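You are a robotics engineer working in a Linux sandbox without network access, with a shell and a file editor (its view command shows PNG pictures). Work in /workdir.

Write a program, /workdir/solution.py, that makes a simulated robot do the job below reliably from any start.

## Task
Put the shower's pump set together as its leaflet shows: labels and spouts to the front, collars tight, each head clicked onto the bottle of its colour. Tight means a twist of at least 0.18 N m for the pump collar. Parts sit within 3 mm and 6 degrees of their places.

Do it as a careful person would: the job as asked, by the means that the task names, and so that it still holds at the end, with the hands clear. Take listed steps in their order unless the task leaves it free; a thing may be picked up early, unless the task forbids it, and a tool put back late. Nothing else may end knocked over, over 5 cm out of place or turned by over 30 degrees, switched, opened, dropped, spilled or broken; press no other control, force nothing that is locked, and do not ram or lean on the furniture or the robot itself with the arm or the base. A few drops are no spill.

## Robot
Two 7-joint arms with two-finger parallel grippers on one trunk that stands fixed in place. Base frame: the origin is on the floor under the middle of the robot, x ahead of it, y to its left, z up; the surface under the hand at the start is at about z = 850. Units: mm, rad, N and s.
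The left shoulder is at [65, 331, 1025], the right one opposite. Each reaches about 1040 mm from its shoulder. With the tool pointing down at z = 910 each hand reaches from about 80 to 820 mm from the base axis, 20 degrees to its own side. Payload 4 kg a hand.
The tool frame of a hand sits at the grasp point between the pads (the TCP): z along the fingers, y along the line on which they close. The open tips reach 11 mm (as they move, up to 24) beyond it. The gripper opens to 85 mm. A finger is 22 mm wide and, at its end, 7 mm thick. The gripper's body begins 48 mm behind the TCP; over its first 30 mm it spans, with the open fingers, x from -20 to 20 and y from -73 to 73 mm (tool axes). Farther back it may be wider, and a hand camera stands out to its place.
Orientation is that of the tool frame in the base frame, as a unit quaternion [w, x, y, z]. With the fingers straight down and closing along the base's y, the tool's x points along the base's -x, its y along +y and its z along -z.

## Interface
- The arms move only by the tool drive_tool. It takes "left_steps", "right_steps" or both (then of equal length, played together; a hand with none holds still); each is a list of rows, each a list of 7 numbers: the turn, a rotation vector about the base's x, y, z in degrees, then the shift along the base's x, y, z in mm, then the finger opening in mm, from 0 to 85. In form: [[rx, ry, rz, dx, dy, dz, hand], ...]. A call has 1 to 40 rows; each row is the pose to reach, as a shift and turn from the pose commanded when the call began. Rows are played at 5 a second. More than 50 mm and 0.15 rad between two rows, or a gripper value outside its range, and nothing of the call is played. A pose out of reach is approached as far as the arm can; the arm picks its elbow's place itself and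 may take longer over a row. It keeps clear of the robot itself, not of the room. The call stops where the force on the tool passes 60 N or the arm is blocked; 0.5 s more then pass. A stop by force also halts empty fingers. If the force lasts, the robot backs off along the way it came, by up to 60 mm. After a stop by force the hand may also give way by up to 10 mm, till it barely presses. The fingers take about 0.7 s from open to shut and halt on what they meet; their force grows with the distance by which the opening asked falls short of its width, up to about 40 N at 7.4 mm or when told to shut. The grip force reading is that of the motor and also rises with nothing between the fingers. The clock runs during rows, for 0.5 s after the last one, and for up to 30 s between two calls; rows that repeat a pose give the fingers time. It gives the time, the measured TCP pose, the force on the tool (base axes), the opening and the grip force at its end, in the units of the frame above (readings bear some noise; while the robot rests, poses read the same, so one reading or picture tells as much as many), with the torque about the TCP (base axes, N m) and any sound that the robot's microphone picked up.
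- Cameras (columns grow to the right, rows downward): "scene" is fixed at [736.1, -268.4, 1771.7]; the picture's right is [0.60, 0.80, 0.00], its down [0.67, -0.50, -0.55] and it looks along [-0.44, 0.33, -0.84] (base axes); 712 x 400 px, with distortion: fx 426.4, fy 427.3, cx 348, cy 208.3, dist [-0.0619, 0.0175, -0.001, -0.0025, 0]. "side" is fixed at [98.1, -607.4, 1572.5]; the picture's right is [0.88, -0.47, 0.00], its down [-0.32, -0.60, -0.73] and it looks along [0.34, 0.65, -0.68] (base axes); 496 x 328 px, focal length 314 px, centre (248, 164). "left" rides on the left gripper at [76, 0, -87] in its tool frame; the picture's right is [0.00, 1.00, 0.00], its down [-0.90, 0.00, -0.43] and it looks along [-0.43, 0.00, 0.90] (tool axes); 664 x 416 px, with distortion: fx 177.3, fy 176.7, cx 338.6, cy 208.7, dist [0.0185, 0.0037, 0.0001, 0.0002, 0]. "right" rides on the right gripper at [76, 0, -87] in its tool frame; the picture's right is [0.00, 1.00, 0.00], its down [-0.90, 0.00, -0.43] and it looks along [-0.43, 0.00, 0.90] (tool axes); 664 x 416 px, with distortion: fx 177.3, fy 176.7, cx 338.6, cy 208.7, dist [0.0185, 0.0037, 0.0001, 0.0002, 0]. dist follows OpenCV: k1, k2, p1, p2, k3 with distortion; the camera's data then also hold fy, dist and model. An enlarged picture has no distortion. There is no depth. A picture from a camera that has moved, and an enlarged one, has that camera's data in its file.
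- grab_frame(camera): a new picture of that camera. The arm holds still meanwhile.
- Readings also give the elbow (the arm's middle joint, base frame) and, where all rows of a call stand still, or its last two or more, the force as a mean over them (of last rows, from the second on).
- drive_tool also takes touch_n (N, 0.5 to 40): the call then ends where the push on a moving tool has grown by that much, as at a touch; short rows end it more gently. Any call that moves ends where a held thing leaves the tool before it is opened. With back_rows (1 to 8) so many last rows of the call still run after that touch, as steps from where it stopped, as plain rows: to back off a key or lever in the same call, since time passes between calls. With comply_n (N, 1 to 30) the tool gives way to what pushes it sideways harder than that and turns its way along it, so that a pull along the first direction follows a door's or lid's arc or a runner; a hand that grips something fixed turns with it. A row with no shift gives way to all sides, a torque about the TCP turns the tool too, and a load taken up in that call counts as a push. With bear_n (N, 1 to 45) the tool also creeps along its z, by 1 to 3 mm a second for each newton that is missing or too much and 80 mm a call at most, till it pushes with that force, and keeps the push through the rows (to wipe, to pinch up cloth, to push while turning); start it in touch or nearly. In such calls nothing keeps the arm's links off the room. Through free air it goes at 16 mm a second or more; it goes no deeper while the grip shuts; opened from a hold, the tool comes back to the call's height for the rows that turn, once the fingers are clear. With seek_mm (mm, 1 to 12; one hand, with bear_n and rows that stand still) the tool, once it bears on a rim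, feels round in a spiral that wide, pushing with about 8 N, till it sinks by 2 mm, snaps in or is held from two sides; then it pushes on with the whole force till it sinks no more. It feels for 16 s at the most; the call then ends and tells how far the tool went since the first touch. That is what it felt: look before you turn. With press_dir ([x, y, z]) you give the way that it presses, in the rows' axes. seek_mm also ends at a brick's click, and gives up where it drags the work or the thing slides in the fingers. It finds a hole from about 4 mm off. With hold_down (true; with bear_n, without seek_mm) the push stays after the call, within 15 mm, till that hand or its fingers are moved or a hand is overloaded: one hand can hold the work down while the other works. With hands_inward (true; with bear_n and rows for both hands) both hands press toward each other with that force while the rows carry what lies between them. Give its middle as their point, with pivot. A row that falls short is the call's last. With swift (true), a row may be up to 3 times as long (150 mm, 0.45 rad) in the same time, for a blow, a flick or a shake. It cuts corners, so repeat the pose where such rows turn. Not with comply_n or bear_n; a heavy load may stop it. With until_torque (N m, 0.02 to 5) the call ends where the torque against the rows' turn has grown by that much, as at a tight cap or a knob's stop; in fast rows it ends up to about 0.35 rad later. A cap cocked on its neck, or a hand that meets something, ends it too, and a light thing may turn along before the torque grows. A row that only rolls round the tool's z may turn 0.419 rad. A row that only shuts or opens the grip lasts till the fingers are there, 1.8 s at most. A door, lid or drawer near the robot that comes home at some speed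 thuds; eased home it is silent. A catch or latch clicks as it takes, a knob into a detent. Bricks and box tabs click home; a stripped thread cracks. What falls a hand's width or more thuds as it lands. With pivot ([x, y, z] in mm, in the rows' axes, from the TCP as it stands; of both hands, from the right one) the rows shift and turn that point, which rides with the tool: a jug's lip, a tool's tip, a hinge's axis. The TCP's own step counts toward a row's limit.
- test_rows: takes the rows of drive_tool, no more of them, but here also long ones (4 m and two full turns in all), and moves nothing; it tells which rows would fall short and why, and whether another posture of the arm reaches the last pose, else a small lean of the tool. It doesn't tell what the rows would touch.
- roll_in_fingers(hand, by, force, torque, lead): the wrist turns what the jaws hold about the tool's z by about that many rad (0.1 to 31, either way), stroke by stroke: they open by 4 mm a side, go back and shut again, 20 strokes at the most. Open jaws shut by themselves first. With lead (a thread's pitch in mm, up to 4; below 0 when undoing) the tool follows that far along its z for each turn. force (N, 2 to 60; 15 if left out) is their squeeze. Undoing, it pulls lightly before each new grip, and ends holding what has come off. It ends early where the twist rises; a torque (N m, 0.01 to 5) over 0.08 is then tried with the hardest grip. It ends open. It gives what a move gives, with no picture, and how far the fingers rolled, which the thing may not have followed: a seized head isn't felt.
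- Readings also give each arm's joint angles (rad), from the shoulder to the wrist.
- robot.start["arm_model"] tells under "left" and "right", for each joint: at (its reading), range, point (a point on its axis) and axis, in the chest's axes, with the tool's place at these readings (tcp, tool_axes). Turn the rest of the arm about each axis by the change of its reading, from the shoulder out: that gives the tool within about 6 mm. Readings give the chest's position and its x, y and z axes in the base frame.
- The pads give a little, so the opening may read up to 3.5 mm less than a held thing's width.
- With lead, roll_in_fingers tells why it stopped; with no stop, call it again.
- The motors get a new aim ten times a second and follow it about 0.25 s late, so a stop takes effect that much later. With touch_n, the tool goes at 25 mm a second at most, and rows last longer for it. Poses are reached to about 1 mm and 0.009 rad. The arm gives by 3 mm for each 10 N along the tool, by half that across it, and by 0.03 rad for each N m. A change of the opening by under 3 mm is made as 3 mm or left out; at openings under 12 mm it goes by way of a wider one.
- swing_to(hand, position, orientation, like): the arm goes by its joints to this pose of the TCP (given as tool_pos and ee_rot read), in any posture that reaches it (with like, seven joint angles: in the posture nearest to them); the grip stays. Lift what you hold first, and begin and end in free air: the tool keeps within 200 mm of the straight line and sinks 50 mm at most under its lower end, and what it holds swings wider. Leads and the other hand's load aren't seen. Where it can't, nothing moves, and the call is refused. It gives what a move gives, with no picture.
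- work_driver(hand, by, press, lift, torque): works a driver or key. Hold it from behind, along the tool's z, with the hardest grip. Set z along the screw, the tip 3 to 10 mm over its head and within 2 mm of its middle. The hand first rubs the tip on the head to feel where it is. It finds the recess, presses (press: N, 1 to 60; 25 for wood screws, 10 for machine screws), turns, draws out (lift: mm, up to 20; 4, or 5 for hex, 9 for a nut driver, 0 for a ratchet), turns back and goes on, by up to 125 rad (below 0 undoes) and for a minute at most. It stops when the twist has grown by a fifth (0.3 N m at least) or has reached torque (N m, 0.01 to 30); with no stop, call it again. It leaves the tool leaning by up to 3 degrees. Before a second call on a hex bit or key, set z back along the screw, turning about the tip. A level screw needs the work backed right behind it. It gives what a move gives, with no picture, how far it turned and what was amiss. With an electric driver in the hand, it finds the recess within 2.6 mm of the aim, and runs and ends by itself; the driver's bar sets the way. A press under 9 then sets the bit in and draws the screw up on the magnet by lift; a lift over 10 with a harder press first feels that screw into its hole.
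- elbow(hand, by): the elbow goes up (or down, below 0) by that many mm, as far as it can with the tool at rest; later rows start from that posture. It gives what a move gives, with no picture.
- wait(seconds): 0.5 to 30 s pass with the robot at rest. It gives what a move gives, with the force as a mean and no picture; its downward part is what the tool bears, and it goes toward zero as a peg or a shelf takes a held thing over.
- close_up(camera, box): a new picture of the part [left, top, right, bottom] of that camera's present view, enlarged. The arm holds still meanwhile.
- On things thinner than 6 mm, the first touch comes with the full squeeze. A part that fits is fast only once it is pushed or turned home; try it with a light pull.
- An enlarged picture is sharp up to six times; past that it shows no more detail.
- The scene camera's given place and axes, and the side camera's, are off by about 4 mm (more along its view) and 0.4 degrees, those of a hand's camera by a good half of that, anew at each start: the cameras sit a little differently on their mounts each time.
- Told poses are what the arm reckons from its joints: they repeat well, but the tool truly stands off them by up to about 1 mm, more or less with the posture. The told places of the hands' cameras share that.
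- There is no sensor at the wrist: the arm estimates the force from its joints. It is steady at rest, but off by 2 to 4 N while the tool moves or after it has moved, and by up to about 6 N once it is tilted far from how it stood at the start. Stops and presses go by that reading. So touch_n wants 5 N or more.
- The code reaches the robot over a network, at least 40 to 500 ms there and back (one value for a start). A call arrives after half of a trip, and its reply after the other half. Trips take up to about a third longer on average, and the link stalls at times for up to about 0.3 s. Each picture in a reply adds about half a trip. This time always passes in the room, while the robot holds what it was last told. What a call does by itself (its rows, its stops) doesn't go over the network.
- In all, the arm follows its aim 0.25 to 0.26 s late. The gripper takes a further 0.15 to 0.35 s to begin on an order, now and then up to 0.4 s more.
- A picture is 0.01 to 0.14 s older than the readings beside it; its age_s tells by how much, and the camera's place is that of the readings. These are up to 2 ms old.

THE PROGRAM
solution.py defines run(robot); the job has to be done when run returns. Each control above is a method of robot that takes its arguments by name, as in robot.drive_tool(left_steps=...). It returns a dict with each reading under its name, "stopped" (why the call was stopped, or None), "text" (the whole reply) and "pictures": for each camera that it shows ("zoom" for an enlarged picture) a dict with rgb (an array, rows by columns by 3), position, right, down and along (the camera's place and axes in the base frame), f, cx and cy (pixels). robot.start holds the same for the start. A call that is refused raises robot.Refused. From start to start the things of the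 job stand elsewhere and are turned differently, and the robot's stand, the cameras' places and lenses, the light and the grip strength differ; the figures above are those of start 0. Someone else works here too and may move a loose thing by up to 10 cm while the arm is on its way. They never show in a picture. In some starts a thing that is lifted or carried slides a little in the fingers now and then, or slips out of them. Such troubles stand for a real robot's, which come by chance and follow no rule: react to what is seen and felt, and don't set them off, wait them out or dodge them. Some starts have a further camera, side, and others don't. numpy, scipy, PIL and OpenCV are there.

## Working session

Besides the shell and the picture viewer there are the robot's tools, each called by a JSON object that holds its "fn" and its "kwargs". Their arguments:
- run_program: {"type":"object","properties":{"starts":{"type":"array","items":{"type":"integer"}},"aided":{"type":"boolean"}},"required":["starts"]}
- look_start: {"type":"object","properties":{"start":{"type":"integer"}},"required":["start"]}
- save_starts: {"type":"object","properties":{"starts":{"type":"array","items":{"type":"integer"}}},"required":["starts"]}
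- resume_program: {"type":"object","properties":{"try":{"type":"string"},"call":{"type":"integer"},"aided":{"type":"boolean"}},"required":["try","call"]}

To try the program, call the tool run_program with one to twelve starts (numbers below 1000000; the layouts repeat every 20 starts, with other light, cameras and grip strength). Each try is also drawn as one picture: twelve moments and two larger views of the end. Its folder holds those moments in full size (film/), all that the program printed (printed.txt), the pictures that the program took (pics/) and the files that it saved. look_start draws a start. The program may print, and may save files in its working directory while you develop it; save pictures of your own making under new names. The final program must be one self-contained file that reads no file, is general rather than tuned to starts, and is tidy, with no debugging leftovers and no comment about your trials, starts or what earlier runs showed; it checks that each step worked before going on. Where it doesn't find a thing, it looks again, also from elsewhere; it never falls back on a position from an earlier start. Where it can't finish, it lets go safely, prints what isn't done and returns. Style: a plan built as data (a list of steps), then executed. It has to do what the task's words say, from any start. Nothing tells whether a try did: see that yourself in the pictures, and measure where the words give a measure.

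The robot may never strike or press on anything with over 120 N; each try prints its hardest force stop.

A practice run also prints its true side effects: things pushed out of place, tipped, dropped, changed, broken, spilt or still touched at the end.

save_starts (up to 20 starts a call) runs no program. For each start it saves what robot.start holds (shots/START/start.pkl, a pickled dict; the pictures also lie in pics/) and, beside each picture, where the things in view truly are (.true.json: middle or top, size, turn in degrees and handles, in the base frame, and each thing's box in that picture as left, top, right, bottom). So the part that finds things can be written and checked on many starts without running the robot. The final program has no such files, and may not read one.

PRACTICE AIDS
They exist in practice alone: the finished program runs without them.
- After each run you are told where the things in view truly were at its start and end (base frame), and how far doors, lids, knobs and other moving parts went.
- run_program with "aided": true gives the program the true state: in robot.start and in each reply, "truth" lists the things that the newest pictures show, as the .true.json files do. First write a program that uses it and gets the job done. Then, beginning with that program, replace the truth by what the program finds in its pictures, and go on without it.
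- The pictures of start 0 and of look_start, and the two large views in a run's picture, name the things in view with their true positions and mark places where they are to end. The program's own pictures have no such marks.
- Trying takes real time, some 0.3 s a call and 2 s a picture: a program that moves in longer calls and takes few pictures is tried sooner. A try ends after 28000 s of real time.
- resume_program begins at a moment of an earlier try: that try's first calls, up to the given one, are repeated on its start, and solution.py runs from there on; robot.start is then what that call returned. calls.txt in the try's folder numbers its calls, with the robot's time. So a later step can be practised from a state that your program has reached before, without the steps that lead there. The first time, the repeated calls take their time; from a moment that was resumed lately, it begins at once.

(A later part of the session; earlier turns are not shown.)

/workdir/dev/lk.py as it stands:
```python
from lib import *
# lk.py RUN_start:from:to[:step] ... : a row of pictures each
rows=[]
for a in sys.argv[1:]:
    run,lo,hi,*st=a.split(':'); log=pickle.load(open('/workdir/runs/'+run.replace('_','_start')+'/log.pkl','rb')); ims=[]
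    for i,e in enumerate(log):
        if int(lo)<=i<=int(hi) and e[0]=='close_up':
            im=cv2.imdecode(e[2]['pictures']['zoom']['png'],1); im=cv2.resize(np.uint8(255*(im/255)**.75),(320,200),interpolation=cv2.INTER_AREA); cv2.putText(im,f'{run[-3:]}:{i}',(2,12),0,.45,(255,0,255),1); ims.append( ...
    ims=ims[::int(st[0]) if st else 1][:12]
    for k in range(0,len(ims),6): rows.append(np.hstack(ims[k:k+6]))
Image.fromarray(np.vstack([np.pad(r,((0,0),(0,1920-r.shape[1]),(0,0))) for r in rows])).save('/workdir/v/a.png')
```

```bash
cd /workdir/dev && rm -f ../v/*.png && python lk.py 051_307:686:700:1 051_313:720:735:1 051_313:1030:1043:1 051_318:1020:1032:1 051_321:615:627:1 051_318:405:413:1
```

```text
(no output)
```

View /workdir/v/a.png

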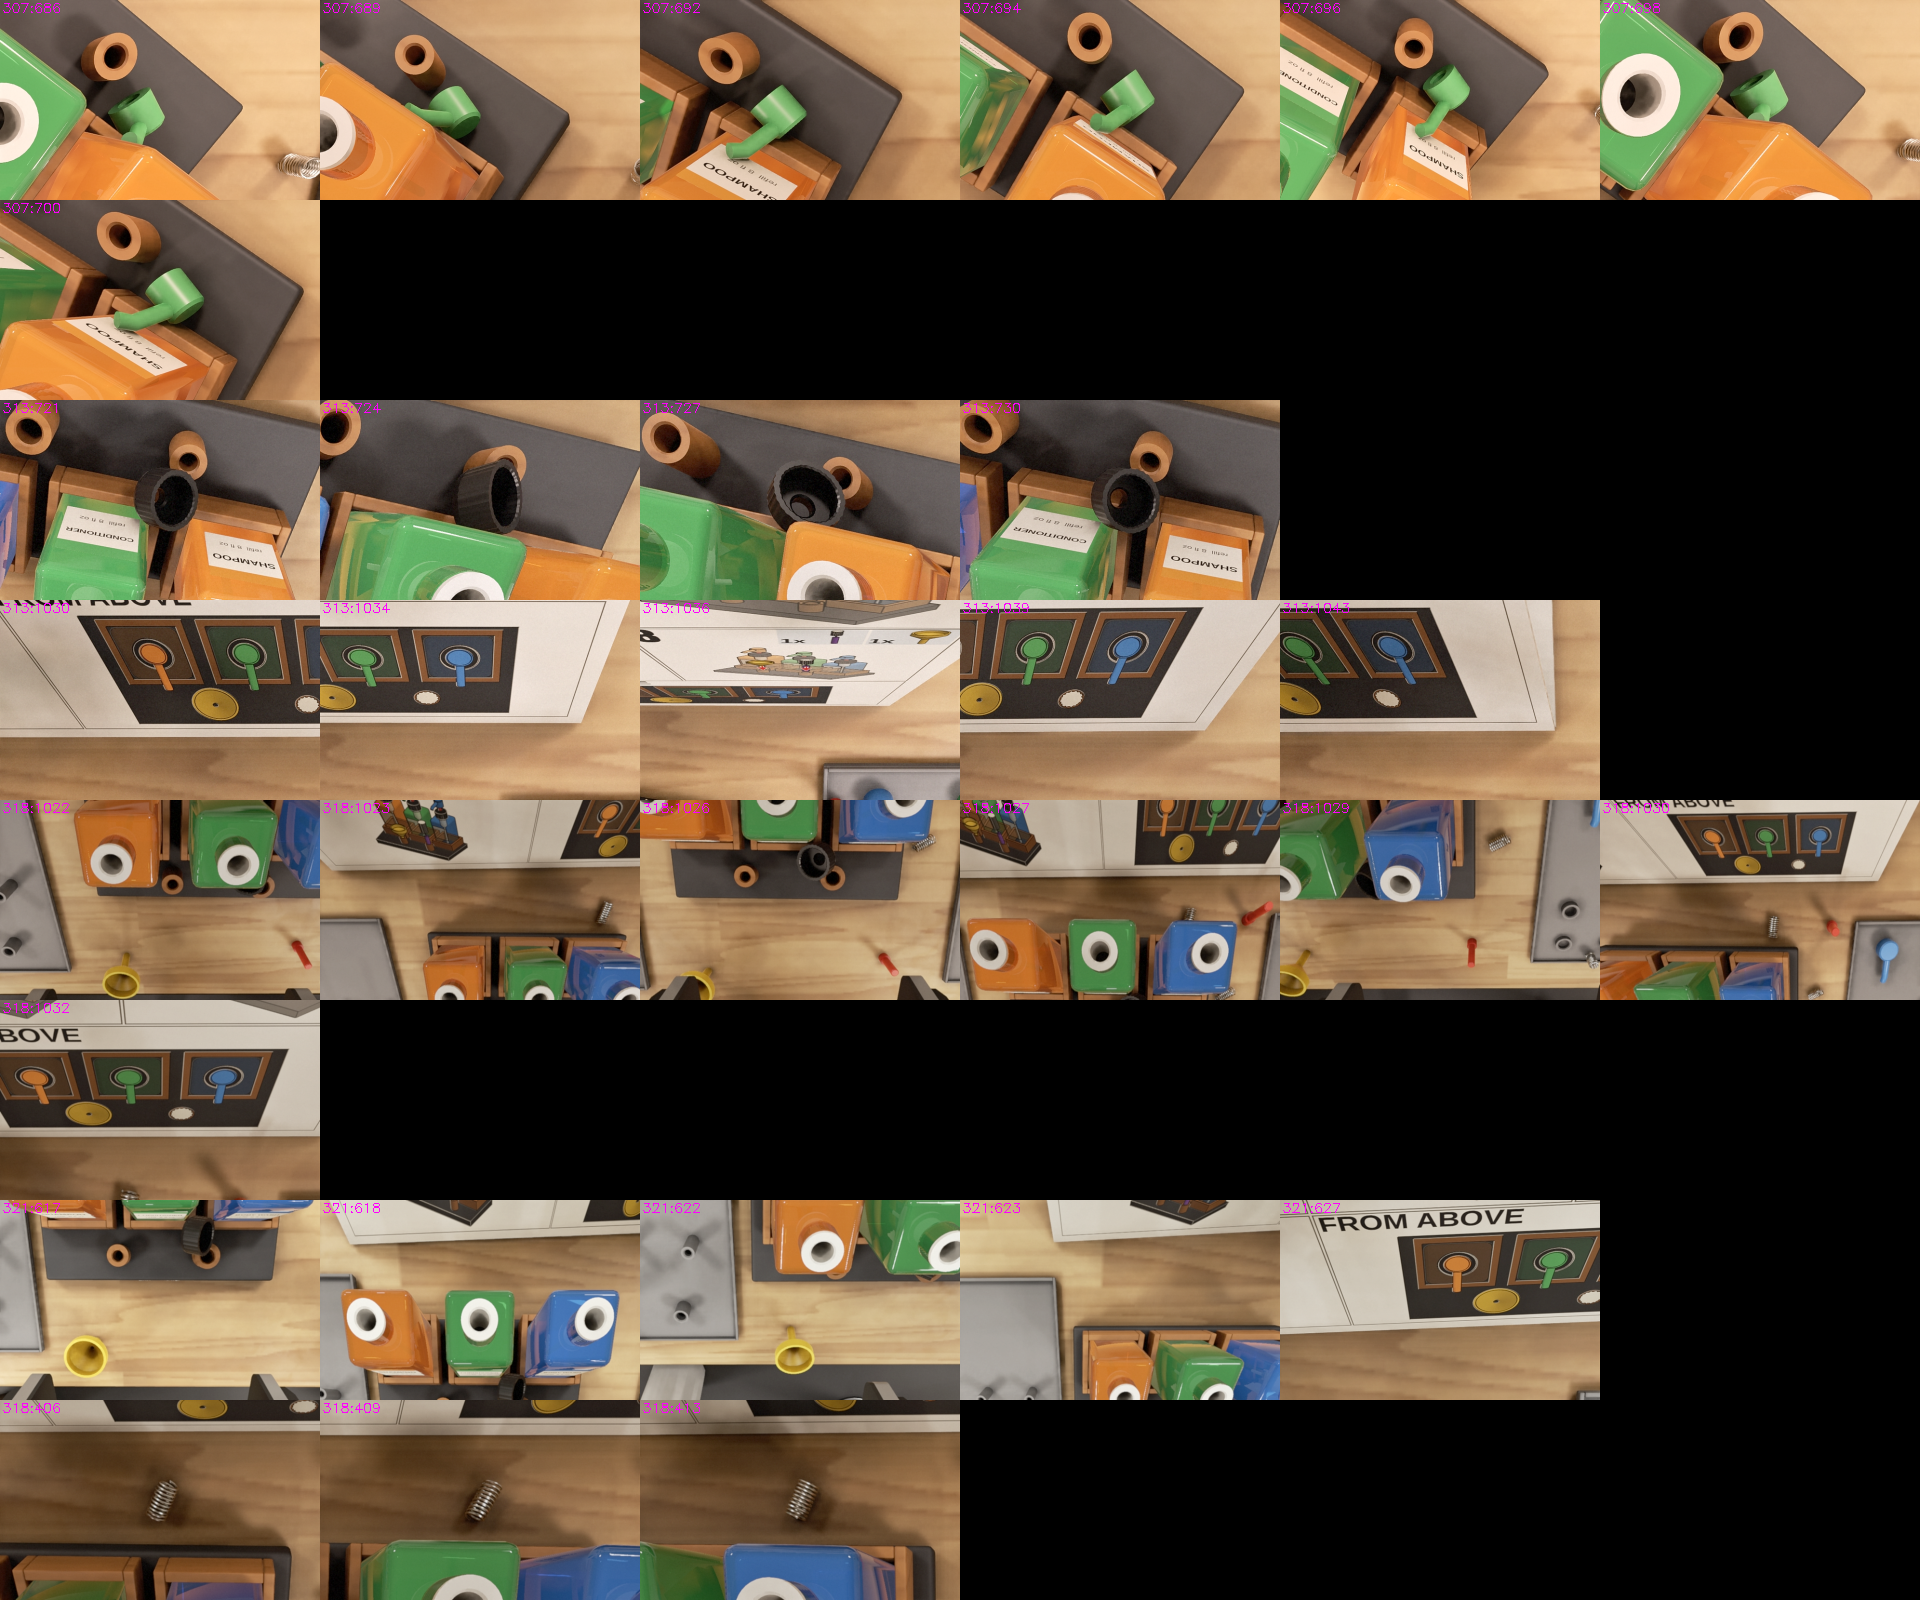

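```bash
cd /workdir && wc -l src/* && cat src/60_fitter*
```

```text
   255 src/10_geometry.py
   126 src/20_shapes.py
   342 src/30_vision.py
   356 src/35_things.py
   216 src/40_arm.py
   185 src/50_survey.py
   422 src/55_hands.py
   353 src/60_fitter.py
    92 src/70_plan.py
  2347 total


# ---------------------------------------------------------------------------
# Fitting the parts, and checking the work.
# ---------------------------------------------------------------------------

THREAD_LEAD = 3.0
TIGHTENING_TORQUE = 0.3
RAKE_HEIGHT = 46.0
AIMS = ((0, 0), (0, 0), (0.8, 0), (-0.8, 0), (0, 0.8), (0, -0.8))


class BaseMissing(Trouble):
    """What a part goes into does not show where it was."""


class Fitter:
    """Carries out the steps of the plan, and checks each of them."""

    def __init__(self, scout):
        self.scout, self.bench, self.hands = scout, scout.bench, Hands(scout)
        self.chosen, self.seated, self.stiff = {}, [], set()

    def part_of(self, joint):
        if joint not in self.chosen:
            free = [part for part in self.bench.parts if part.name == joint.part and part not in self.chosen.values()]
            self.chosen[joint] = min(free, key=lambda part: part.pose is None)
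        return self.chosen[joint]

    def base_of(self, joint):
        return self.chosen[joint.base] if joint.base else self.bench.caddy

    def goal(self, joint, height=0.0):
        """The part's pose at a height over its seat: upright, facing front, in line with the mouth."""
        base = self.base_of(joint)
        x, y, _ = carry(base.pose, (*joint.seat[:2], base.height))
        return shift(x, y, self.bench.table + joint.level + height) @ turn(z=heading(self.bench.caddy.pose[:, 0]))

    def offset(self, joint):
        """How the part lies off its seat, as last seen."""
        return inv(self.goal(joint)) @ self.part_of(joint).pose

    def working_arm(self, point):
        return min(self.scout.arms.values(), key=lambda arm: norm(arm.aim[:3, 3] - point))

    def both_views(self, point, width):
        """Close-ups by the working hand and by the watching one."""
        arm = self.working_arm(point)
        own, watch = arm.look(point, width), self.scout.other(arm).look(point, width)
        watch.tool = shift(*-watch.camera.skew) @ watch.tool
        return own, watch

    def measure(self, joint):
        """Fits the held part and its base to the pictures of both hands."""
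        load, base, bench = self.hands.load, self.base_of(joint), self.bench
        part, pinch = load.part, UP * load.grip.height
        top, low = carry(load.pose, UP * part.height), self.goal(joint)[:3, 3]
        low[2] = base.pose[2, 3] + base.height - 10
        own, watch = self.both_views((top + low) / 2, top[2] - low[2] + 2 * part.shape.half[1] + 40)
        tool, hand = own.tool, [(own.hand, own.tool)]

        def outlines(thing, pose, others):
            return [Outline(own, thing.shape, pose, others), Outline(watch, thing.shape, pose, others + hand)]

        checkpoint(load.arm.robot, self, joint, name="me")  # DEV
        if part.kind == "bottle":
            load.note_turn(own)
        held, place = tool @ load.hold, base.pose
        of_part = outlines(part, held, bench.bodies())
        of_base = outlines(base, place, [*bench.bodies(base), (part.shape, held)])
        swings = [tool @ nudged(load.hold, (0, 0, 0, 0, pitch, 0), pinch) for pitch in around(15, 1)]
        slid = best_trial(of_part, swings, grid(around(7, 0.7), [0], around(7, 0.7)) @ tool[:3, :3].T, 0.6)
        print("slide?", round(support(of_part, held), 2), round(support(of_part, slid), 2))  # DEV
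        if support(of_part, slid) > support(of_part, held) + 0.15:
            held = slid
        place = best_trial(of_base, [place], grid(around(4, 0.5), around(4, 0.5), [0]), 0.6)
        skews = grid(around(3.7, 0.4), around(3.7, 0.4), [0]) @ watch.pose[:3, :3].T - watch.camera.skew
        votes = [each.agreement(pose, skews, 0.5) for each, pose in ((of_part[1], held), (of_base[1], place))]
        skew = skews[np.argmax(sum(votes) - norm(skews, axis=1))]

        def poses(change):
            return tool @ nudged(inv(tool) @ held, change[:6], pinch), nudged(place, change[6:12], UP * base.height)

        def seen_at(change):
            eyes = inv(own.pose), inv(watch.pose) @ shift(*(skew + change[12:]))
            return [eye @ pose for pose in poses(change) for eye in eyes]

        in_hand = np.array([2, 0.5, 2, 0.5, 3, 2 * (part.kind == "head")]) * (0.15 if part.kind == "spring" else 1)
        change = fit(of_part + of_base, seen_at, (*in_hand, 1.5, 1.5, 0.5, 0.3, 0.3, 0 if base.round else 1, 1, 1, 1))
        shares = [support([each], each.view.pose @ seen) for each, seen in zip(of_part + of_base, seen_at(change))]
        held, place = poses(change)
        d = inv(tool) @ held  # DEV
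        print("MEAS", part.name, "hold", carry(d, pinch) - carry(load.hold, pinch), turn_vector(d @ inv(load.hold)), "base", (place - base.pose)[:3, 3], "off", watch.camera.skew + skew + change[12:], np.array(shares))  # DEV
        dbg2(f"meas {part.name}", zip(of_part + of_base, seen_at(change)))  # DEV
        if not load.is_held() or max(shares[:2]) < part.least_support:
            raise Trouble(f"the {part.name} does not show in the hand")
        load.hold = inv(tool) @ held
        if max(shares[2:]) < 0.5:
            raise BaseMissing(f"the {base.name} does not show where it was")
        base.pose = shift(z=(base.pose - place)[2, 3]) @ place
        if min(shares[2:]) > 0.6:
            watch.camera.skew = watch.camera.skew + skew + change[12:]

    def inspect(self, joint, height=0.0):
        """Finds the part near that height over its seat, in the pictures of both hands."""
        part, pose = self.part_of(joint), self.goal(joint, height)
        views = self.both_views(carry(pose, UP * (part.height - 15)), max(100, 5 * part.shape.half[1]))
        others = [*self.bench.bodies(part), (views[0].hand, views[0].tool)]
        outlines, aside = outlines_of(views, part.shape, pose, others), around(4, 0.5)
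        pose = best_trial(outlines, [pose], grid(aside, aside, span(-6, 14, 0.5)), 0.6)
        if not part.round:
            pose = best_trial(outlines, [pose @ turn(z=yaw) for yaw in around(30, 1)], np.zeros((1, 3)), 0.6)
        pose, share = align(views, part.shape, pose, 1, (1, 1, 1, 1, 1, 0 if part.round else 2), others)
        print("INSP", part.name, fmt(inv(self.goal(joint, height)) @ pose), round(share, 2))  # DEV
        dbg(f"insp {part.name}", [(view, part.shape, pose, others) for view in views])  # DEV
        if share < 0.45:
            raise Trouble(f"the {part.name} does not show in its place")
        part.pose = pose

    def inspect_bore(self, joint):
        """Looks down the barrel: its far wall only brightens upward, unless a spring's coils stand before it."""
        mouth = self.goal(joint, joint.mouth)[:3, 3]
        arm = self.working_arm(mouth)
        off = ((arm.aim @ arm.camera.mount)[:3, 3] - mouth)[:2]
        arm.move(arm.eased(shift(*(22 * unit(off) - off)) @ arm.aim))
        view = arm.look(mouth, 60)
        sides = [shift(*mouth) @ turn(z=heading(mouth - view.eye) + angle) for angle in range(-69, 70, 2)]
        wall = np.array([carry(side, grid([6.5], [0], span(-36, -4, 0.5))) for side in sides])
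        sectors = np.mean(np.split(sample(view.rgb.mean(2), view.project(wall)) + 10, 7), 1)
        dips = (sectors / np.maximum.accumulate(sectors, 1)).min(1)
        print("BORE", round(np.sort(dips)[1], 2))  # DEV
        if np.sum(dips < 0.82) < 2:
            raise Trouble("the spring does not show in its barrel")
        self.part_of(joint).pose = self.goal(joint)

    def look_in_seat(self, joint):
        if joint.part == "spring":
            self.inspect_bore(joint)
        else:
            self.inspect(joint, joint.rest)

    def is_in(self, joint):
        """Whether the part, as last seen, stands upright and has entered its base."""
        part = self.part_of(joint)
        if part.pose is None:
            return False
        off = self.offset(joint)
        upright = lean_of(off) < 5 and (part.round or abs(heading(off[:, 0])) < 45)
        return upright and norm(off[:2, 3]) < 5 and off[2, 3] < joint.entry

    def lower(self, joint):
        """Brings the held part over its seat and lowers it.

        A part that lands on the rim is lifted, measured anew and then aimed a little aside. One
        that has entered is never lifted, since it might take its base along, but pushed on.
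        """
        load = self.hands.load
        arm, part = load.arm, load.part
        _, spin = self.hands.placing(arm, part, inv(load.hold), self.goal(joint, joint.release))

        def pose(height):
            return self.goal(joint, height) @ turn(z=spin)

        high = self.bench.top() + HEADROOM
        over = high - pose(0)[2, 3]
        load.bring(pose(over), high)
        self.scout.take_turn(arm)
        self.measure(joint)
        if norm((pose(over) - load.pose)[:3, 3]) > 3:
            load.bring(pose(over), high)
        for aside in AIMS:
            arm.approach(pose(joint.mouth + 5) @ inv(load.hold))
            self.measure(joint)
            start = shift(*aside) @ pose(joint.mouth + 2) @ inv(load.hold)
            start = arm.home_in(start, load.hold[:3, 3]) @ start
            end = shift(z=joint.release - joint.mouth - 2) @ start
            if part.kind == "bottle" and load.setbacks:
                load.lead_in(start)
            for _ in range(2):
                arm.feel(end, 6)
                short = (arm.pose - end)[2, 3]
                print("DOWN", part.name, (load.pose - self.goal(joint, joint.release))[:3, 3])  # DEV
                if short < 1.5:
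                    return
            if not load.is_held():
                raise Trouble(f"the {part.name} slipped out of the fingers")
            if joint.release + short < joint.entry:
                if part.kind != "collar":
                    arm.feel(shift(z=-10) @ end, 20)
                    print("PUSH", part.name, (load.pose - self.goal(joint, joint.release))[:3, 3])  # DEV
                    arm.play([arm.pose])
                    self.stiff.add(joint)
                return
        raise Trouble(f"the {part.name} did not go in")

    def fetch(self, part, goal):
        """Gets the part into a hand that holds it by its top, in a way that suits the goal.

        A bottle that lay is first stood up again, so that its label can be looked for.
        """
        hands = self.hands
        if not hands.load:
            hands.take(part, goal)
        if not hands.load.by_top:
            hands.pass_over(goal)
        if part.kind == "bottle" and lean_of(hands.load.origin) >= MOST_LEAN:
            hands.put_back()
            raise Trouble(f"the {part.name} had to be stood up")

    def may_be_in_alley(self, part):
        """Whether the part was last seen between two bottles, or in the air near them."""
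        if part.last_seen is None:
            return False
        x, y, z = carry(inv(self.bench.caddy.pose), part.last_seen)
        between = any(abs(x - alley) < 16 for alley in ALLEYS) and -14 < y < 62
        return between or (z > 120 and np.hypot(x, y) < 220)

    def rake(self, part):
        """Draws the brush's handle through the alleys between the bottles, where the part may be caught.

        A collar is pushed to the front, where a socket keeps it from rolling away; other parts go out at the back.
        """
        bench, hands, caddy = self.bench, self.hands, self.bench.caddy
        print("RAKE", part.name, part.last_seen, now())  # DEV
        brush = next(thing for thing in bench.parts if thing.kind == "brush")
        if brush.pose is None:
            self.scout.search(brush)
        self.fetch(brush, caddy.pose @ shift(ALLEYS[0], 24, RAKE_HEIGHT))
        load, high = hands.load, bench.top() + HEADROOM
        first, last = (85, 6) if part.kind == "collar" else (-54, 75)
        for x in ALLEYS:
            _, spin = hands.placing(load.arm, brush, inv(load.hold), caddy.pose @ shift(x, 24, RAKE_HEIGHT))
            start = caddy.pose @ shift(x, first, RAKE_HEIGHT) @ turn(z=spin)
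            load.bring(shift(z=high - start[2, 3]) @ start, high)
            load.arm.feel(start @ inv(load.hold), 7, 5)
            load.arm.feel(shift(*((last - first) * caddy.pose[:3, 1])) @ load.arm.aim, 10)
            load.arm.climb(high, load.hold[:3, 3])
        part.last_seen = None
        hands.put_back()

    def locate(self, joint):
        """Looks for a lost part; one that was lost over its seat may have ended in it."""
        part = self.part_of(joint)
        if part.last_seen is not None and norm(part.last_seen[:2] - self.goal(joint)[:2, 3]) < 25:
            with contextlib.suppress(Trouble):
                self.look_in_seat(joint)
        if part.pose is None:
            self.scout.search(part)

    def pick(self, joint):
        """Gets the part into a hand, unless it has entered its base already."""
        part = self.part_of(joint)
        if self.hands.load and self.hands.load.part is not part:
            self.hands.put_back()
        try:
            if part.pose is None and not self.hands.load:
                self.locate(joint)
            if not self.is_in(joint):
                self.fetch(part, self.goal(joint, joint.release))
        except OutOfReach:
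            if joint.base and self.may_be_in_alley(part):
                self.rake(part)
            raise

    def insert(self, joint):
        """Puts the part into its base, or onto it."""
        part = self.part_of(joint)
        self.pick(joint)
        if self.hands.load:
            for arm in self.scout.arms.values():
                arm.heard = ""
            try:
                self.lower(joint)
            except BaseMissing:
                self.hands.put_back()
                self.scout.follow_caddy(self.seated)
                raise
            self.hands.let_go()
            self.look_in_seat(joint)
        if not self.is_in(joint):
            raise Trouble(f"the {part.name} has not gone in straight")
        self.seated.append(part)

    def stand_over(self, point, opening, azimuths=(0,)):
        """Brings a hand upright with its tips round the point."""
        place = point + UP * tip_of(opening)
        near = self.working_arm(place)
        for arm in (near, self.scout.other(near), near):
            pose = min((tool_pose(place, azimuth) for azimuth in azimuths), key=lambda pose: abs(arm.wrist_turn(pose)))
            if arm.reaches(shift(z=20) @ pose):
                break
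        self.scout.take_turn(arm)
        arm.travel(pose, self.bench.top() + 2 * HEADROOM, opening)
        return arm

    def has_snapped(self):
        return any("snap" in arm.heard for arm in self.scout.arms.values())

    def press(self, joint):
        """Presses a part home with the shut finger tips, and looks at it."""
        arm = self.stand_over(self.goal(joint, joint.mouth + self.part_of(joint).height)[:3, 3], 0)
        arm.feel(shift(z=-joint.mouth - 40) @ arm.aim, 40)
        if not self.has_snapped():
            arm.bear_down()
        arm.step(30 * UP, 5)
        arm.climb(self.bench.top() + 2 * HEADROOM)
        arm.set_grip(42)
        self.inspect(joint)

    def settle(self, joint):
        """Makes sure that the part is down; one that went in stiffly or stands proud is pressed."""
        if joint in self.stiff or abs(self.offset(joint)[2, 3]) > 1.8:
            self.press(joint)
        if abs(self.offset(joint)[2, 3]) > 2.5:
            raise Trouble(f"the {joint.part} is not down in its place")

    def tighten(self, joint):
        """Screws the collar down until it turns no further under a twist well over the one asked for."""
        collar = self.part_of(joint)
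        arm, tight = self.stand_over(carry(collar.pose, UP * collar.height) + UP * (0.5 - collar.height), 48), False
        for by in (24.0, 3.0, 3.0, 3.0):
            reply = arm.call("roll_in_fingers", hand=arm.side, by=by, lead=THREAD_LEAD, torque=TIGHTENING_TORQUE)
            tight = "torque asked" in str(reply["stopped"]) and reply["fingers rolled"] < 0.2
            if tight:
                break
        arm.aim, arm.grip = arm.pose, min(85.0, arm.opening)
        arm.climb(arm.aim[2, 3] + LIFT)
        self.inspect(joint)
        if not tight or self.offset(joint)[2, 3] > 1.8:
            raise Trouble("the collar is not tight yet")

    def straighten(self, joint):
        """Turns the spout to the front if it is off, while the head is still loose on its stem."""
        head, grip, yaw = self.part_of(joint), TOP_GRIPS["head"], heading(self.offset(joint)[:, 0])
        if abs(yaw) > 2.5:
            spout = heading(head.pose[:, 1])
            arm = self.stand_over(carry(head.pose, UP * (grip.height - grip.depth)), grip.open, (spout, spout + 180))
            arm.set_grip(grip.width - grip.squeeze)
            arm.play(arm.way_to(arm.aim @ turn(z=yaw), 5))
            arm.set_grip(grip.open)
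            arm.step(LIFT * UP, 8)
            self.inspect(joint)
        if abs(heading(self.offset(joint)[:, 0])) > 4:
            raise Trouble(f"the spout of the {head.name} does not point to the front")

    def click(self, joint):
        """Presses the head until it is heard to snap on."""
        self.press(joint)
        off = self.offset(joint)
        if not self.has_snapped() or abs(off[2, 3]) > 2.5:
            raise Trouble(f"the {joint.part} has not clicked on")
        if abs(heading(off[:, 0])) > 6:
            raise Trouble(f"the {joint.part} has turned away from the front")
```

```bash
cd /workdir && cat src/55_hands*
```

```text
# ---------------------------------------------------------------------------
# Taking parts, passing them from hand to hand, and letting them go.
# ---------------------------------------------------------------------------

FINGER_ROOM = 10.0
PAD_GIVE = 3.5
HEADROOM = 25.0
LIFT = 45.0
LEAST_DEPTH = 4.0
CRAMPED = 14.0
HOPELESS = 36.0


@dataclass(frozen=True)
class Grip:
    """A part's width and height where it is held, and how far the tips pass that place.

    The hand may spin about the part's axis, and pitch from its top (0) round to its foot (180).
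    An endwise grip shuts along the axis.
    """

    width: float
    height: float
    depth: float
    squeeze: float
    spins: tuple = tuple(range(0, 360, 15))
    pitches: tuple = (0, 15, -15, 30, -30)
    endwise: bool = False

    @property
    def open(self):
        return self.width + FINGER_ROOM

    def tool(self, spin, pitch, short=0.0):
        """The tool's pose in the part's frame."""
        pinch = shift(z=self.height) @ turn(z=spin) @ FINGERS_DOWN @ turn(y=pitch)
        return pinch @ turn(z=90 * self.endwise) @ shift(z=self.depth - short - tip_of(self.width))


NECK_FLATS = tuple(range(0, 360, 36))
TOP_GRIPS = {
    "bottle": Grip(23.8, 108, 7, 4.3, NECK_FLATS),
    "barrel": Grip(24.2, 109.1, 9, 4),
    "spring": Grip(11.8, 17, 7, 3),
    "piston": Grip(8.2, 36, 9, 4),
    "collar": Grip(31.8, 9, 6, 5),
    "head": Grip(22, 10, 7, 6, (-120, -105, -90, -75, -60, 60, 75, 90, 105, 120)),
    "funnel": Grip(40.7, 51, 7, 4),
    "brush": Grip(20.2, 95, 10, 4),
}
ANY_PITCH = tuple(range(45, 316, 15))
LOW_GRIPS = {
    "bottle": [Grip(51.7, height, 8, 5, (0, 90, 180, 270), ANY_PITCH) for height in (45, 65, 25)],
    "barrel": [Grip(18, height, 6, 4, pitches=ANY_PITCH) for height in (80, 70)],
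    "spring": [Grip(11.8, -3.5, 4.5, 3, pitches=(90, 270))],
    "piston": [Grip(12.1, height, 4.5, 4, pitches=ANY_PITCH) for height in (5, 11, -1)],
    "collar": [Grip(31.8, 6, 5, 5, pitches=ANY_PITCH)],
    "head": [Grip(22, 3, 4, 5, pitches=(180,)), Grip(22, -5, 8, 5, pitches=(90, 270))],
    "funnel": [Grip(8.4, 12, 5, 4, pitches=ANY_PITCH)],
    "brush": [Grip(11.8, height, 5, 4, pitches=ANY_PITCH) for height in (45, 28)],
}
# Grips that serve only to lift a part out of a cramped place.
SHIFTING_GRIPS = {
    "bottle": [Grip(24.3, 110, 6, 6, pitches=(90, 270))],
    "barrel": [Grip(18, 94, 6, 4, pitches=ANY_PITCH)],
    "spring": [
        *(Grip(11.8, height, 4.5, 3, pitches=ANY_PITCH) for height in (11, 4, 18, 25)),
        *(Grip(21.8, 10.9, depth, 3, pitches=(90, 270), endwise=True) for depth in (4, 1)),
    ],
    "piston": [Grip(44, 22, depth, 4, pitches=(90, 270), endwise=True) for depth in (3.5, 1)],
    "collar": [Grip(21, 10.5, 12, 5, pitches=(90, 270), endwise=True)],
    "head": [Grip(18, 9, 8, 5, pitches=(90, 270), endwise=True), Grip(22, 9, 6, 5, pitches=ANY_PITCH)],
    "funnel": [Grip(41.2, 51, 7, 5, pitches=ANY_PITCH)],
    "brush": [Grip(20.2, 88, 7, 4, pitches=ANY_PITCH)],
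}


@dataclass
class Load:
    """A part in a hand, with its pose in the tool frame and the pose from which it was taken."""

    arm: Arm
    part: Thing
    grip: Grip
    hold: np.ndarray
    origin: np.ndarray
    setbacks: int = 0
    may_go_home: bool = True

    @property
    def pose(self):
        return self.arm.pose @ self.hold

    @property
    def by_top(self):
        return self.grip == TOP_GRIPS[self.part.kind]

    def is_held(self):
        return self.arm.opening > self.grip.width / 2 and self.arm.read("finger_force") > 6

    def bring(self, pose, height):
        """Carries the part to that pose, on a way that keeps its foot at the height."""
        foot = self.hold[:3, 3]
        self.arm.travel(self.arm.eased(pose @ inv(self.hold), foot), height, foot=foot)

    def note_turn(self, view):
        """Sets the hold right if the hand's own camera shows that the part has turned about its axis."""
        shape, pinch = self.part.shape, UP * self.grip.height
        swings = [view.tool @ nudged(self.hold, (0, 0, 0, 0, pitch, 0), pinch) for pitch in around(15, 1.5)]
        trials = [swing @ turn(z=yaw) for swing in swings for yaw in around(20, 2)]
        seen = best_trial([Outline(view, shape, trials[0])], trials, np.zeros((1, 3)), 1.0)
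        seen, share = align([view], shape, seen, 3, (2, 2, 0.5, 1, 1, 2))
        yaw = heading((inv(trials[0]) @ seen)[:, 0])
        print("turned", round(yaw, 1), round(share, 2))  # DEV
        if share > 0.6 and abs(yaw) > 0.7:
            swing = min(swings, key=lambda swing: angle_between(swing[:3, 2], seen[:3, 2]))
            self.hold = inv(view.tool) @ swing @ turn(z=yaw)

    def lead_in(self, start):
        """From just over its pocket, dips a corner of the bottle in and lets two walls guide it upright."""

        def pose(corner, aside, drop, tilt):
            x, y = corner
            lean = shift(aside * x, aside * y, -drop) @ turn(-tilt * y, tilt * x)
            return start @ self.hold @ lean @ inv(self.hold)

        corner = max(itertools.product((1, -1), (1, -1)), key=lambda corner: self.arm.reaches(pose(corner, 0, 0, 5)))
        stations = [(0, 0, 0), (-2.5, -4, 5), (-2.5, 1, 5), (2.5, 1, 5), (2.5, 7, 0), (0, 10, 0)]
        way = np.vstack([np.linspace(a, b, 6)[1:] for a, b in zip(stations, stations[1:])])
        self.arm.play([pose(corner, *station) for station in way], touch_n=10)


@dataclass(frozen=True)
class Stroke:
    """A straight move of the shut fingers that shifts a part."""

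    cost: float
    start: np.ndarray
    way: np.ndarray
    drags: bool = False


class Hands:
    """Chooses grasps, and keeps track of the one part that is held."""

    def __init__(self, scout):
        self.scout, self.bench = scout, scout.bench
        self.load = None

    def cost(self, arm, part, grip, tool):
        """How ill a pose suits the hand: out of reach, short of room, leaning or facing back."""
        if not (arm.reaches(tool) and arm.reaches(shift(z=LIFT) @ tool)):
            return np.inf
        opened, shut = (carry(tool, gripper_shape(opening).skin) for opening in (grip.open, grip.width))
        points = np.vstack([opened, shut[shut[:, 2] < tool[2, 3]], *(opened[k::5] + UP * 15 * k for k in range(1, 5))])
        room = self.bench.gaps(points, part).min()
        azimuth, tilt = azimuth_and_tilt(tool)
        return 6 - room + 20 * np.clip(0.8 - room, 0, 1.5) + norm(tilt) / 20 + abs(azimuth) / 100

    def placing(self, arm, part, grasp, goal):
        """The cost of the best turn of a part about its axis at the goal, and that turn."""
        ahead = -azimuth_and_tilt(goal @ grasp)[0]
        spins = ahead + np.arange(0, 360, 20) if part.round else [0]
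        return min((self.cost(arm, part, TOP_GRIPS[part.kind], goal @ turn(z=spin) @ grasp), spin) for spin in spins)

    def top_grasp(self, arm, part, goal, taking):
        """The cost and the grasp from the top that suits best, both for taking and at the goal."""
        grip, least, best = TOP_GRIPS[part.kind], np.inf, None
        for aside, short, pitch in itertools.product(around(6, 6), np.arange(0, grip.depth, 2), grip.pitches):
            placing, weakness = None, 2.5 * (short + abs(aside))
            for spin in grip.spins if weakness + 3 < least else ():
                grasp = grip.tool(spin, pitch, short) @ shift(x=aside)
                cost = weakness + taking(grasp)
                if cost < least and (placing is None or not part.round):
                    placing, _ = self.placing(arm, part, grasp, goal)
                if cost < least and cost + placing < least:
                    least, best = cost + placing, grasp
        return least, best

    def grasps(self, arm, part, pose, goal):
        """Ways to take the part at that pose, each as a cost, a grip and the tool's pose in the part's frame."""
        if lean_of(pose) < MOST_LEAN:
            grip = TOP_GRIPS[part.kind]
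            cost, grasp = self.top_grasp(arm, part, goal, lambda grasp: self.cost(arm, part, grip, pose @ grasp))
            yield cost, grip, grasp
            return
        level = 0 if part.kind == "bottle" else heading(pose[2])
        plumb = (lean_of(pose) + 7.5) % 15 - 7.5
        for rank, grip in [*enumerate(LOW_GRIPS[part.kind]), *((CRAMPED, grip) for grip in SHIFTING_GRIPS[part.kind])]:
            shorts = np.arange(0, max(0, grip.depth - LEAST_DEPTH) + 0.1, 2)
            for spin, pitch, short in itertools.product(grip.spins, grip.pitches, shorts):
                grasp = grip.tool(level + spin, pitch - plumb * np.cos(np.radians(spin)) * (not grip.endwise), short)
                if lean_of(pose @ grasp) < 180 - MOST_LEAN:
                    continue
                if part.shape.gap(inv(grasp), gripper_shape(grip.width + 2).skin, 2).min() < 0.3:
                    continue
                for aside in grid(around(8 * grip.endwise, 4), around(3, 3)):
                    cost = self.cost(arm, part, grip, pose @ grasp @ shift(*aside)) + abs(aside) @ (0.2, 0.5)
                    yield cost + rank + short + 8 * part.fumbles.count(grip), grip, grasp @ shift(*aside)

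    def pushes(self, part):
        """Shifts that would take the part toward free room, but not toward the table's edge, the best first."""
        bench, skin, options = self.bench, carry(part.pose, part.shape.skin), []
        for angle, length in itertools.product(range(0, 360, 15), (15, 30, 50, 80, 130, 190)):
            way = turn(z=angle)[:3, 0]
            end, path = part.middle + length * way, skin + UP + span(5, length, 5)[:, None, None] * way
            if way[0] > -0.1 or end[0] > bench.edge + 110:
                if bench.gaps(np.vstack(path), part).min() > -0.5:
                    options.append((100 * bench.crowding(part, end) + length * (1.5 - way[0]) / 40, length * way))
        return [push for _, push in sorted(options, key=lambda option: option[0])]

    def strokes(self, part, push):
        """Ways for the shut fingers to give the part that shift: from behind, or by dragging it with its top."""
        skin, way = carry(part.pose, part.shape.skin), unit(push)
        frame = shift(*part.middle[:2], skin[:, 2].min()) @ turn(z=heading(push))
        along, across, above = carry(inv(frame), skin).T
        for aside, height, twist in grid(around(part.shape.reach, 4), span(1.5, 28, 4.3), (0, 90)):
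            met = along[(abs(across - aside) < 4 + twist / 20) & (above > height + 2.5)]
            if len(met):
                behind, azimuth = along[abs(across - aside) < 16].min() - 14, wrap(2 * (heading(push) + twist)) / 2
                start = tool_pose(carry(frame, (behind, aside, height + tip_of(0))), azimuth)
                yield Stroke(abs(aside) + height / 2 + twist / 20, start, push + (met.min() - behind - 9) * way)
        top, nearby = skin[above > above.max() - 1].mean(0), grid(around(1, 1), around(1, 1), [0])
        for azimuth, aside, tilt in itertools.product(range(-90, 91, 30), 4 * nearby, 12 * nearby):
            start = tool_pose(top + aside, azimuth, tilt) @ shift(z=-tip_of(0))
            yield Stroke(12 + norm(aside) / 2 + norm(tilt) / 10, start, push, True)

    def can_make(self, arm, part, stroke):
        """Whether the stroke is a new one, in reach, and clear of all other things."""
        start, hand = stroke.start, carry(stroke.start, gripper_shape(0).skin)
        if any(norm((start - earlier)[:3, 3]) < 5 for earlier in part.shoves):
            return False
        if not (arm.reaches(start) and arm.reaches(shift(*stroke.way) @ start)):
            return False
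        steps = np.linspace(np.zeros(3), stroke.way, int(norm(stroke.way) / 5) + 2)
        paths = (hand[hand[:, 2] < start[2, 3]], hand, np.vstack(hand + steps[:, None]))
        return all(self.bench.gaps(path, part).min() > 1 for path in paths)

    def make_room(self, arm, part, goal):
        """Shifts a part that the fingers cannot get round to where they best can, if there is a way."""
        options = []
        for push in self.pushes(part):
            strokes = sorted(self.strokes(part, push), key=lambda stroke: stroke.cost)
            if stroke := next((stroke for stroke in strokes if self.can_make(arm, part, stroke)), None):
                ways = self.grasps(arm, part, shift(*push) @ part.pose, goal)
                options.append((min((way[0] for way in ways), default=np.inf) + len(options) / 4, stroke))
                if options[-1][0] < CRAMPED or len(options) > 15:
                    break
        if not options:
            return
        _, stroke = min(options, key=lambda option: option[0])
        print("sweep", "drag" * stroke.drags, round(stroke.cost, 1), fmt(stroke.start @ FINGERS_DOWN), stroke.way[:2], [round(o[0]) for o in options if o[0] < 1e9], now())  # DEV
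        part.lose(part.pose)
        part.fumbles.clear()
        part.shoves.append(stroke.start)
        self.scout.take_turn(arm, stroke.start[:3, 3], stroke.start[:3, 3] + stroke.way)
        arm.travel(shift(z=40) @ stroke.start, self.bench.top() + 2 * HEADROOM, 0)
        arm.approach(shift(z=4 * stroke.drags) @ stroke.start)
        if stroke.drags:
            arm.feel(shift(z=-5) @ stroke.start, 6)
            arm.play([shift(z=-3) @ arm.aim])
        arm.feel(shift(*stroke.way) @ arm.aim, 8 + 6 * stroke.drags)
        arm.step(LIFT * UP)
        raise Trouble(f"the {part.name} had to be pushed clear first")

    def shut_on(self, arm, part, grip, pose):
        arm.set_grip(grip.width - grip.squeeze - 3 * (len(part.fumbles) > 2))
        load = Load(arm, part, grip, inv(arm.pose) @ pose, pose)
        load.hold[1, 3] -= carry(load.hold, UP * grip.height)[1]
        if not (load.is_held() and -PAD_GIVE < arm.opening - grip.width < 2.5):
            arm.set_grip(max(grip.open, min(85.0, arm.opening + FINGER_ROOM)))
            raise Trouble(f"the fingers did not get hold of the {part.name}")
        return load

    def take(self, part, goal):
        """Looks at the part once more from close by, and lifts it."""
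        scout, bench = self.scout, self.bench
        near, ways = scout.nearest_arm(part.middle), [(np.inf, None, None, None)]
        for arm in (near, scout.other(near)):
            if min(way[0] for way in ways) > CRAMPED:
                stretch = max(0.0, -arm.sign * part.middle[1] - 150) / 15
                ways += [(cost + stretch, *way, arm) for cost, *way in self.grasps(arm, part, part.pose, goal)]
        cost, grip, grasp, arm = min(ways, key=lambda way: way[0])
        if part.pose is not part.home and cost + 2 * len(part.fumbles) > 2 * CRAMPED:
            self.make_room(near, part, goal)
        try:
            if cost > HOPELESS:
                raise OutOfReach(f"the fingers cannot get at the {part.name}")
            print("grasp", arm.side, round(cost, 1), grip.height, fmt(grasp @ FINGERS_DOWN))  # DEV
            way = part.pose[:3, 2] if grip == TOP_GRIPS[part.kind] else -(part.pose @ grasp)[:3, 2]
            scout.take_turn(arm, part.middle)
            hover = shift(*(40 * way)) @ part.pose @ grasp
            arm.travel(arm.eased(shift(z=LIFT) @ hover), bench.top() + 2 * HEADROOM, grip.open)
            arm.approach(hover)
            view = arm.look(part.middle, 2 * part.shape.reach + 50)
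            lean = 1.0 if part.kind in ("barrel", "brush") else 0.2
            pose, share = align([view], part.shape, part.pose, 3, (1, 1, 0.1, lean, lean, 2), bench.bodies(part))
            print("PICK", part.name, fmt(pose), "moved", (pose - part.pose)[:3, 3], round(share, 2))  # DEV
            dbg(f"pick {part.name}", [(view, part.shape, pose)])  # DEV
            if Outline(view, part.shape, pose, bench.bodies(part)).count < 25:
                pose = part.pose
            elif share < (part.least_support if part.pose is part.home else 0.45):
                raise Trouble(f"the {part.name} is no longer where it was")
            part.fumbles.append(grip)
            arm.approach(pose @ grasp)
            self.load = self.shut_on(arm, part, grip, pose)
        finally:
            part.lose(part.pose)
        if lean_of(pose) < 10 and pose[2, 3] < bench.table + 10:
            part.home = pose
        elif part.home is None:
            part.home = shift(*part.last_seen[:2], bench.floor(part.last_seen))
        arm.step(LIFT * way)
        part.fumbles.clear()
        part.shoves.clear()

    def meeting(self, taker, grasp):
        """The part's pose in the air at which both hands reach it most easily."""
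        load, options = self.load, []
        for x, lean, spin in itertools.product((430, 370), range(0, 91, 15), range(0, 360, 15)):
            pose = shift(x, 0, self.bench.table + 330) @ turn(x=-taker.sign * lean) @ turn(z=spin)
            pose = pose @ shift(z=-load.grip.height)
            tools = {load.arm: pose @ inv(load.hold), taker: pose @ grasp}
            if all(arm.reaches(tool) and arm.reaches(tool @ shift(z=-100)) for arm, tool in tools.items()):
                strain = [angle_between(tool[:3, 2], np.array([0, -arm.sign, -1])) for arm, tool in tools.items()]
                strain += [arm.wrist_turn(tool) / 5 for arm, tool in tools.items()]
                options.append((norm(strain), pose))
        return min(options, key=lambda option: option[0], default=(np.inf, None))

    def pass_over(self, goal):
        """Lets the other hand take a part by its top, which was out of reach as it lay."""
        load = self.load
        part, giver, taker = load.part, load.arm, self.scout.other(load.arm)
        grip, holding = TOP_GRIPS[part.kind], gripper_shape(load.grip.width)
        fingers = np.vstack([gripper_shape(opening).skin for opening in (grip.open, grip.width)])

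        def taking(grasp):
            room = holding.gap(inv(load.hold), carry(grasp, fingers), 6).min()
            return np.inf if room < 1.5 else 3 * (6 - room) + self.meeting(taker, grasp)[0] / 20

        cost, grasp = self.top_grasp(taker, part, goal, taking)
        if cost == np.inf:
            raise Trouble(f"the {part.name} cannot be passed to the other hand")
        _, pose = self.meeting(taker, grasp)
        print("pass", round(cost, 1), fmt(grasp @ FINGERS_DOWN), fmt(pose), now())  # DEV
        self.scout.take_turn(giver, pose[:3, 3])
        for arm in (giver, taker):
            arm.climb(pose[2, 3])
        giver.move(pose @ inv(load.hold) @ shift(z=-100))
        taker.move(pose @ grasp @ shift(z=-100), grip=grip.open)
        giver.move(pose @ inv(load.hold), 20)
        try:
            dbg("pass", [(arm.look(carry(load.pose, part.shape.middle), 160), part.shape, load.pose) for arm in (giver, taker)])  # DEV
            taker.approach(load.pose @ grasp)
            self.load = self.shut_on(taker, part, grip, load.pose)
            self.load.origin = load.origin
            giver.set_grip(load.grip.open)
        finally:
            empty = self.scout.other(self.load.arm)
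            empty.step(-100 * empty.aim[:3, 2])
        taker.step(-60 * taker.aim[:3, 2], 20)
        self.scout.take_turn(taker)

    def let_go(self):
        load, self.load = self.load, None
        load.part.lose(load.pose)
        load.arm.set_grip(load.grip.open)
        load.arm.step(LIFT * UP, 8)

    def resting_pose(self, load):
        """Where the load is best set down: where it first stood, or else on a free spot, if need be of the table."""
        part, bench = load.part, self.bench
        rest = part.home if load.by_top else load.origin
        ground = np.array([*carry(rest, part.shape.middle)[:2], carry(rest, part.shape.skin)[:, 2].min()])
        places = [(0, ground)] if load.by_top and load.may_go_home else []
        trays = [tray.middle for tray in bench.trays.values()]
        for spot in grid(span(-90, 90, 30) + trays[0][0], span(trays[0][1] + 90, trays[1][1] - 90, 30), [0]):
            spot[2] = min(bench.floor(spot), bench.table + TRAY_FLOOR)
            off_tray = not np.isclose(spot[2], bench.table + TRAY_FLOOR)
            places.append((10 + 5 * off_tray + 100 * bench.crowding(part, spot) + norm(spot - ground) / 50, spot))
        spins = range(0, 360, 30 if part.round else 90) if load.by_top else [0]
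        least, best, margins = np.inf, rest, grid((-6, 6), (-6, 6), [2])[:, None]
        for (cost, spot), spin in itertools.product(sorted(places, key=lambda place: place[0]), spins):
            pose = shift(*(spot - ground)) @ rest @ turn(z=spin)
            room = np.vstack(carry(pose, part.shape.skin) + margins)
            if cost < least and (spot is ground or bench.gaps(room, part).min() > 1):
                cost += self.cost(load.arm, part, load.grip, pose @ inv(load.hold))
                if cost < least:
                    least, best = cost, pose
        return best

    def put_back(self):
        if load := self.load:
            pose, high = self.resting_pose(load), self.bench.top() + HEADROOM
            load.may_go_home = False
            print("REST", load.part.name, fmt(pose), now())  # DEV
            self.scout.take_turn(load.arm, pose[:3, 3])
            load.bring(shift(z=high - carry(pose, load.part.shape.skin)[:, 2].min()) @ pose, high)
            load.arm.approach(shift(z=5) @ pose @ inv(load.hold))
            load.arm.feel(pose @ inv(load.hold), 6)
            self.let_go()

    def withdraw(self):
        """After trouble: notes whether the load is gone, and lifts both hands clear.

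        A part that is held low, or has given trouble before, is put back to be taken anew.
        """
        load = self.load
        if load:
            load.setbacks += 1
            load.arm.set_grip(load.arm.grip)
            if load.is_held():
                load.arm.climb(self.bench.top() + HEADROOM, load.hold[:3, 3])
            else:
                load.part.lose(load.pose)
                self.load = None
        for arm in self.scout.arms.values():
            arm.climb(self.bench.top() + 2 * HEADROOM)
        if self.load and (load.setbacks > 1 or not load.by_top):
            self.put_back()
```

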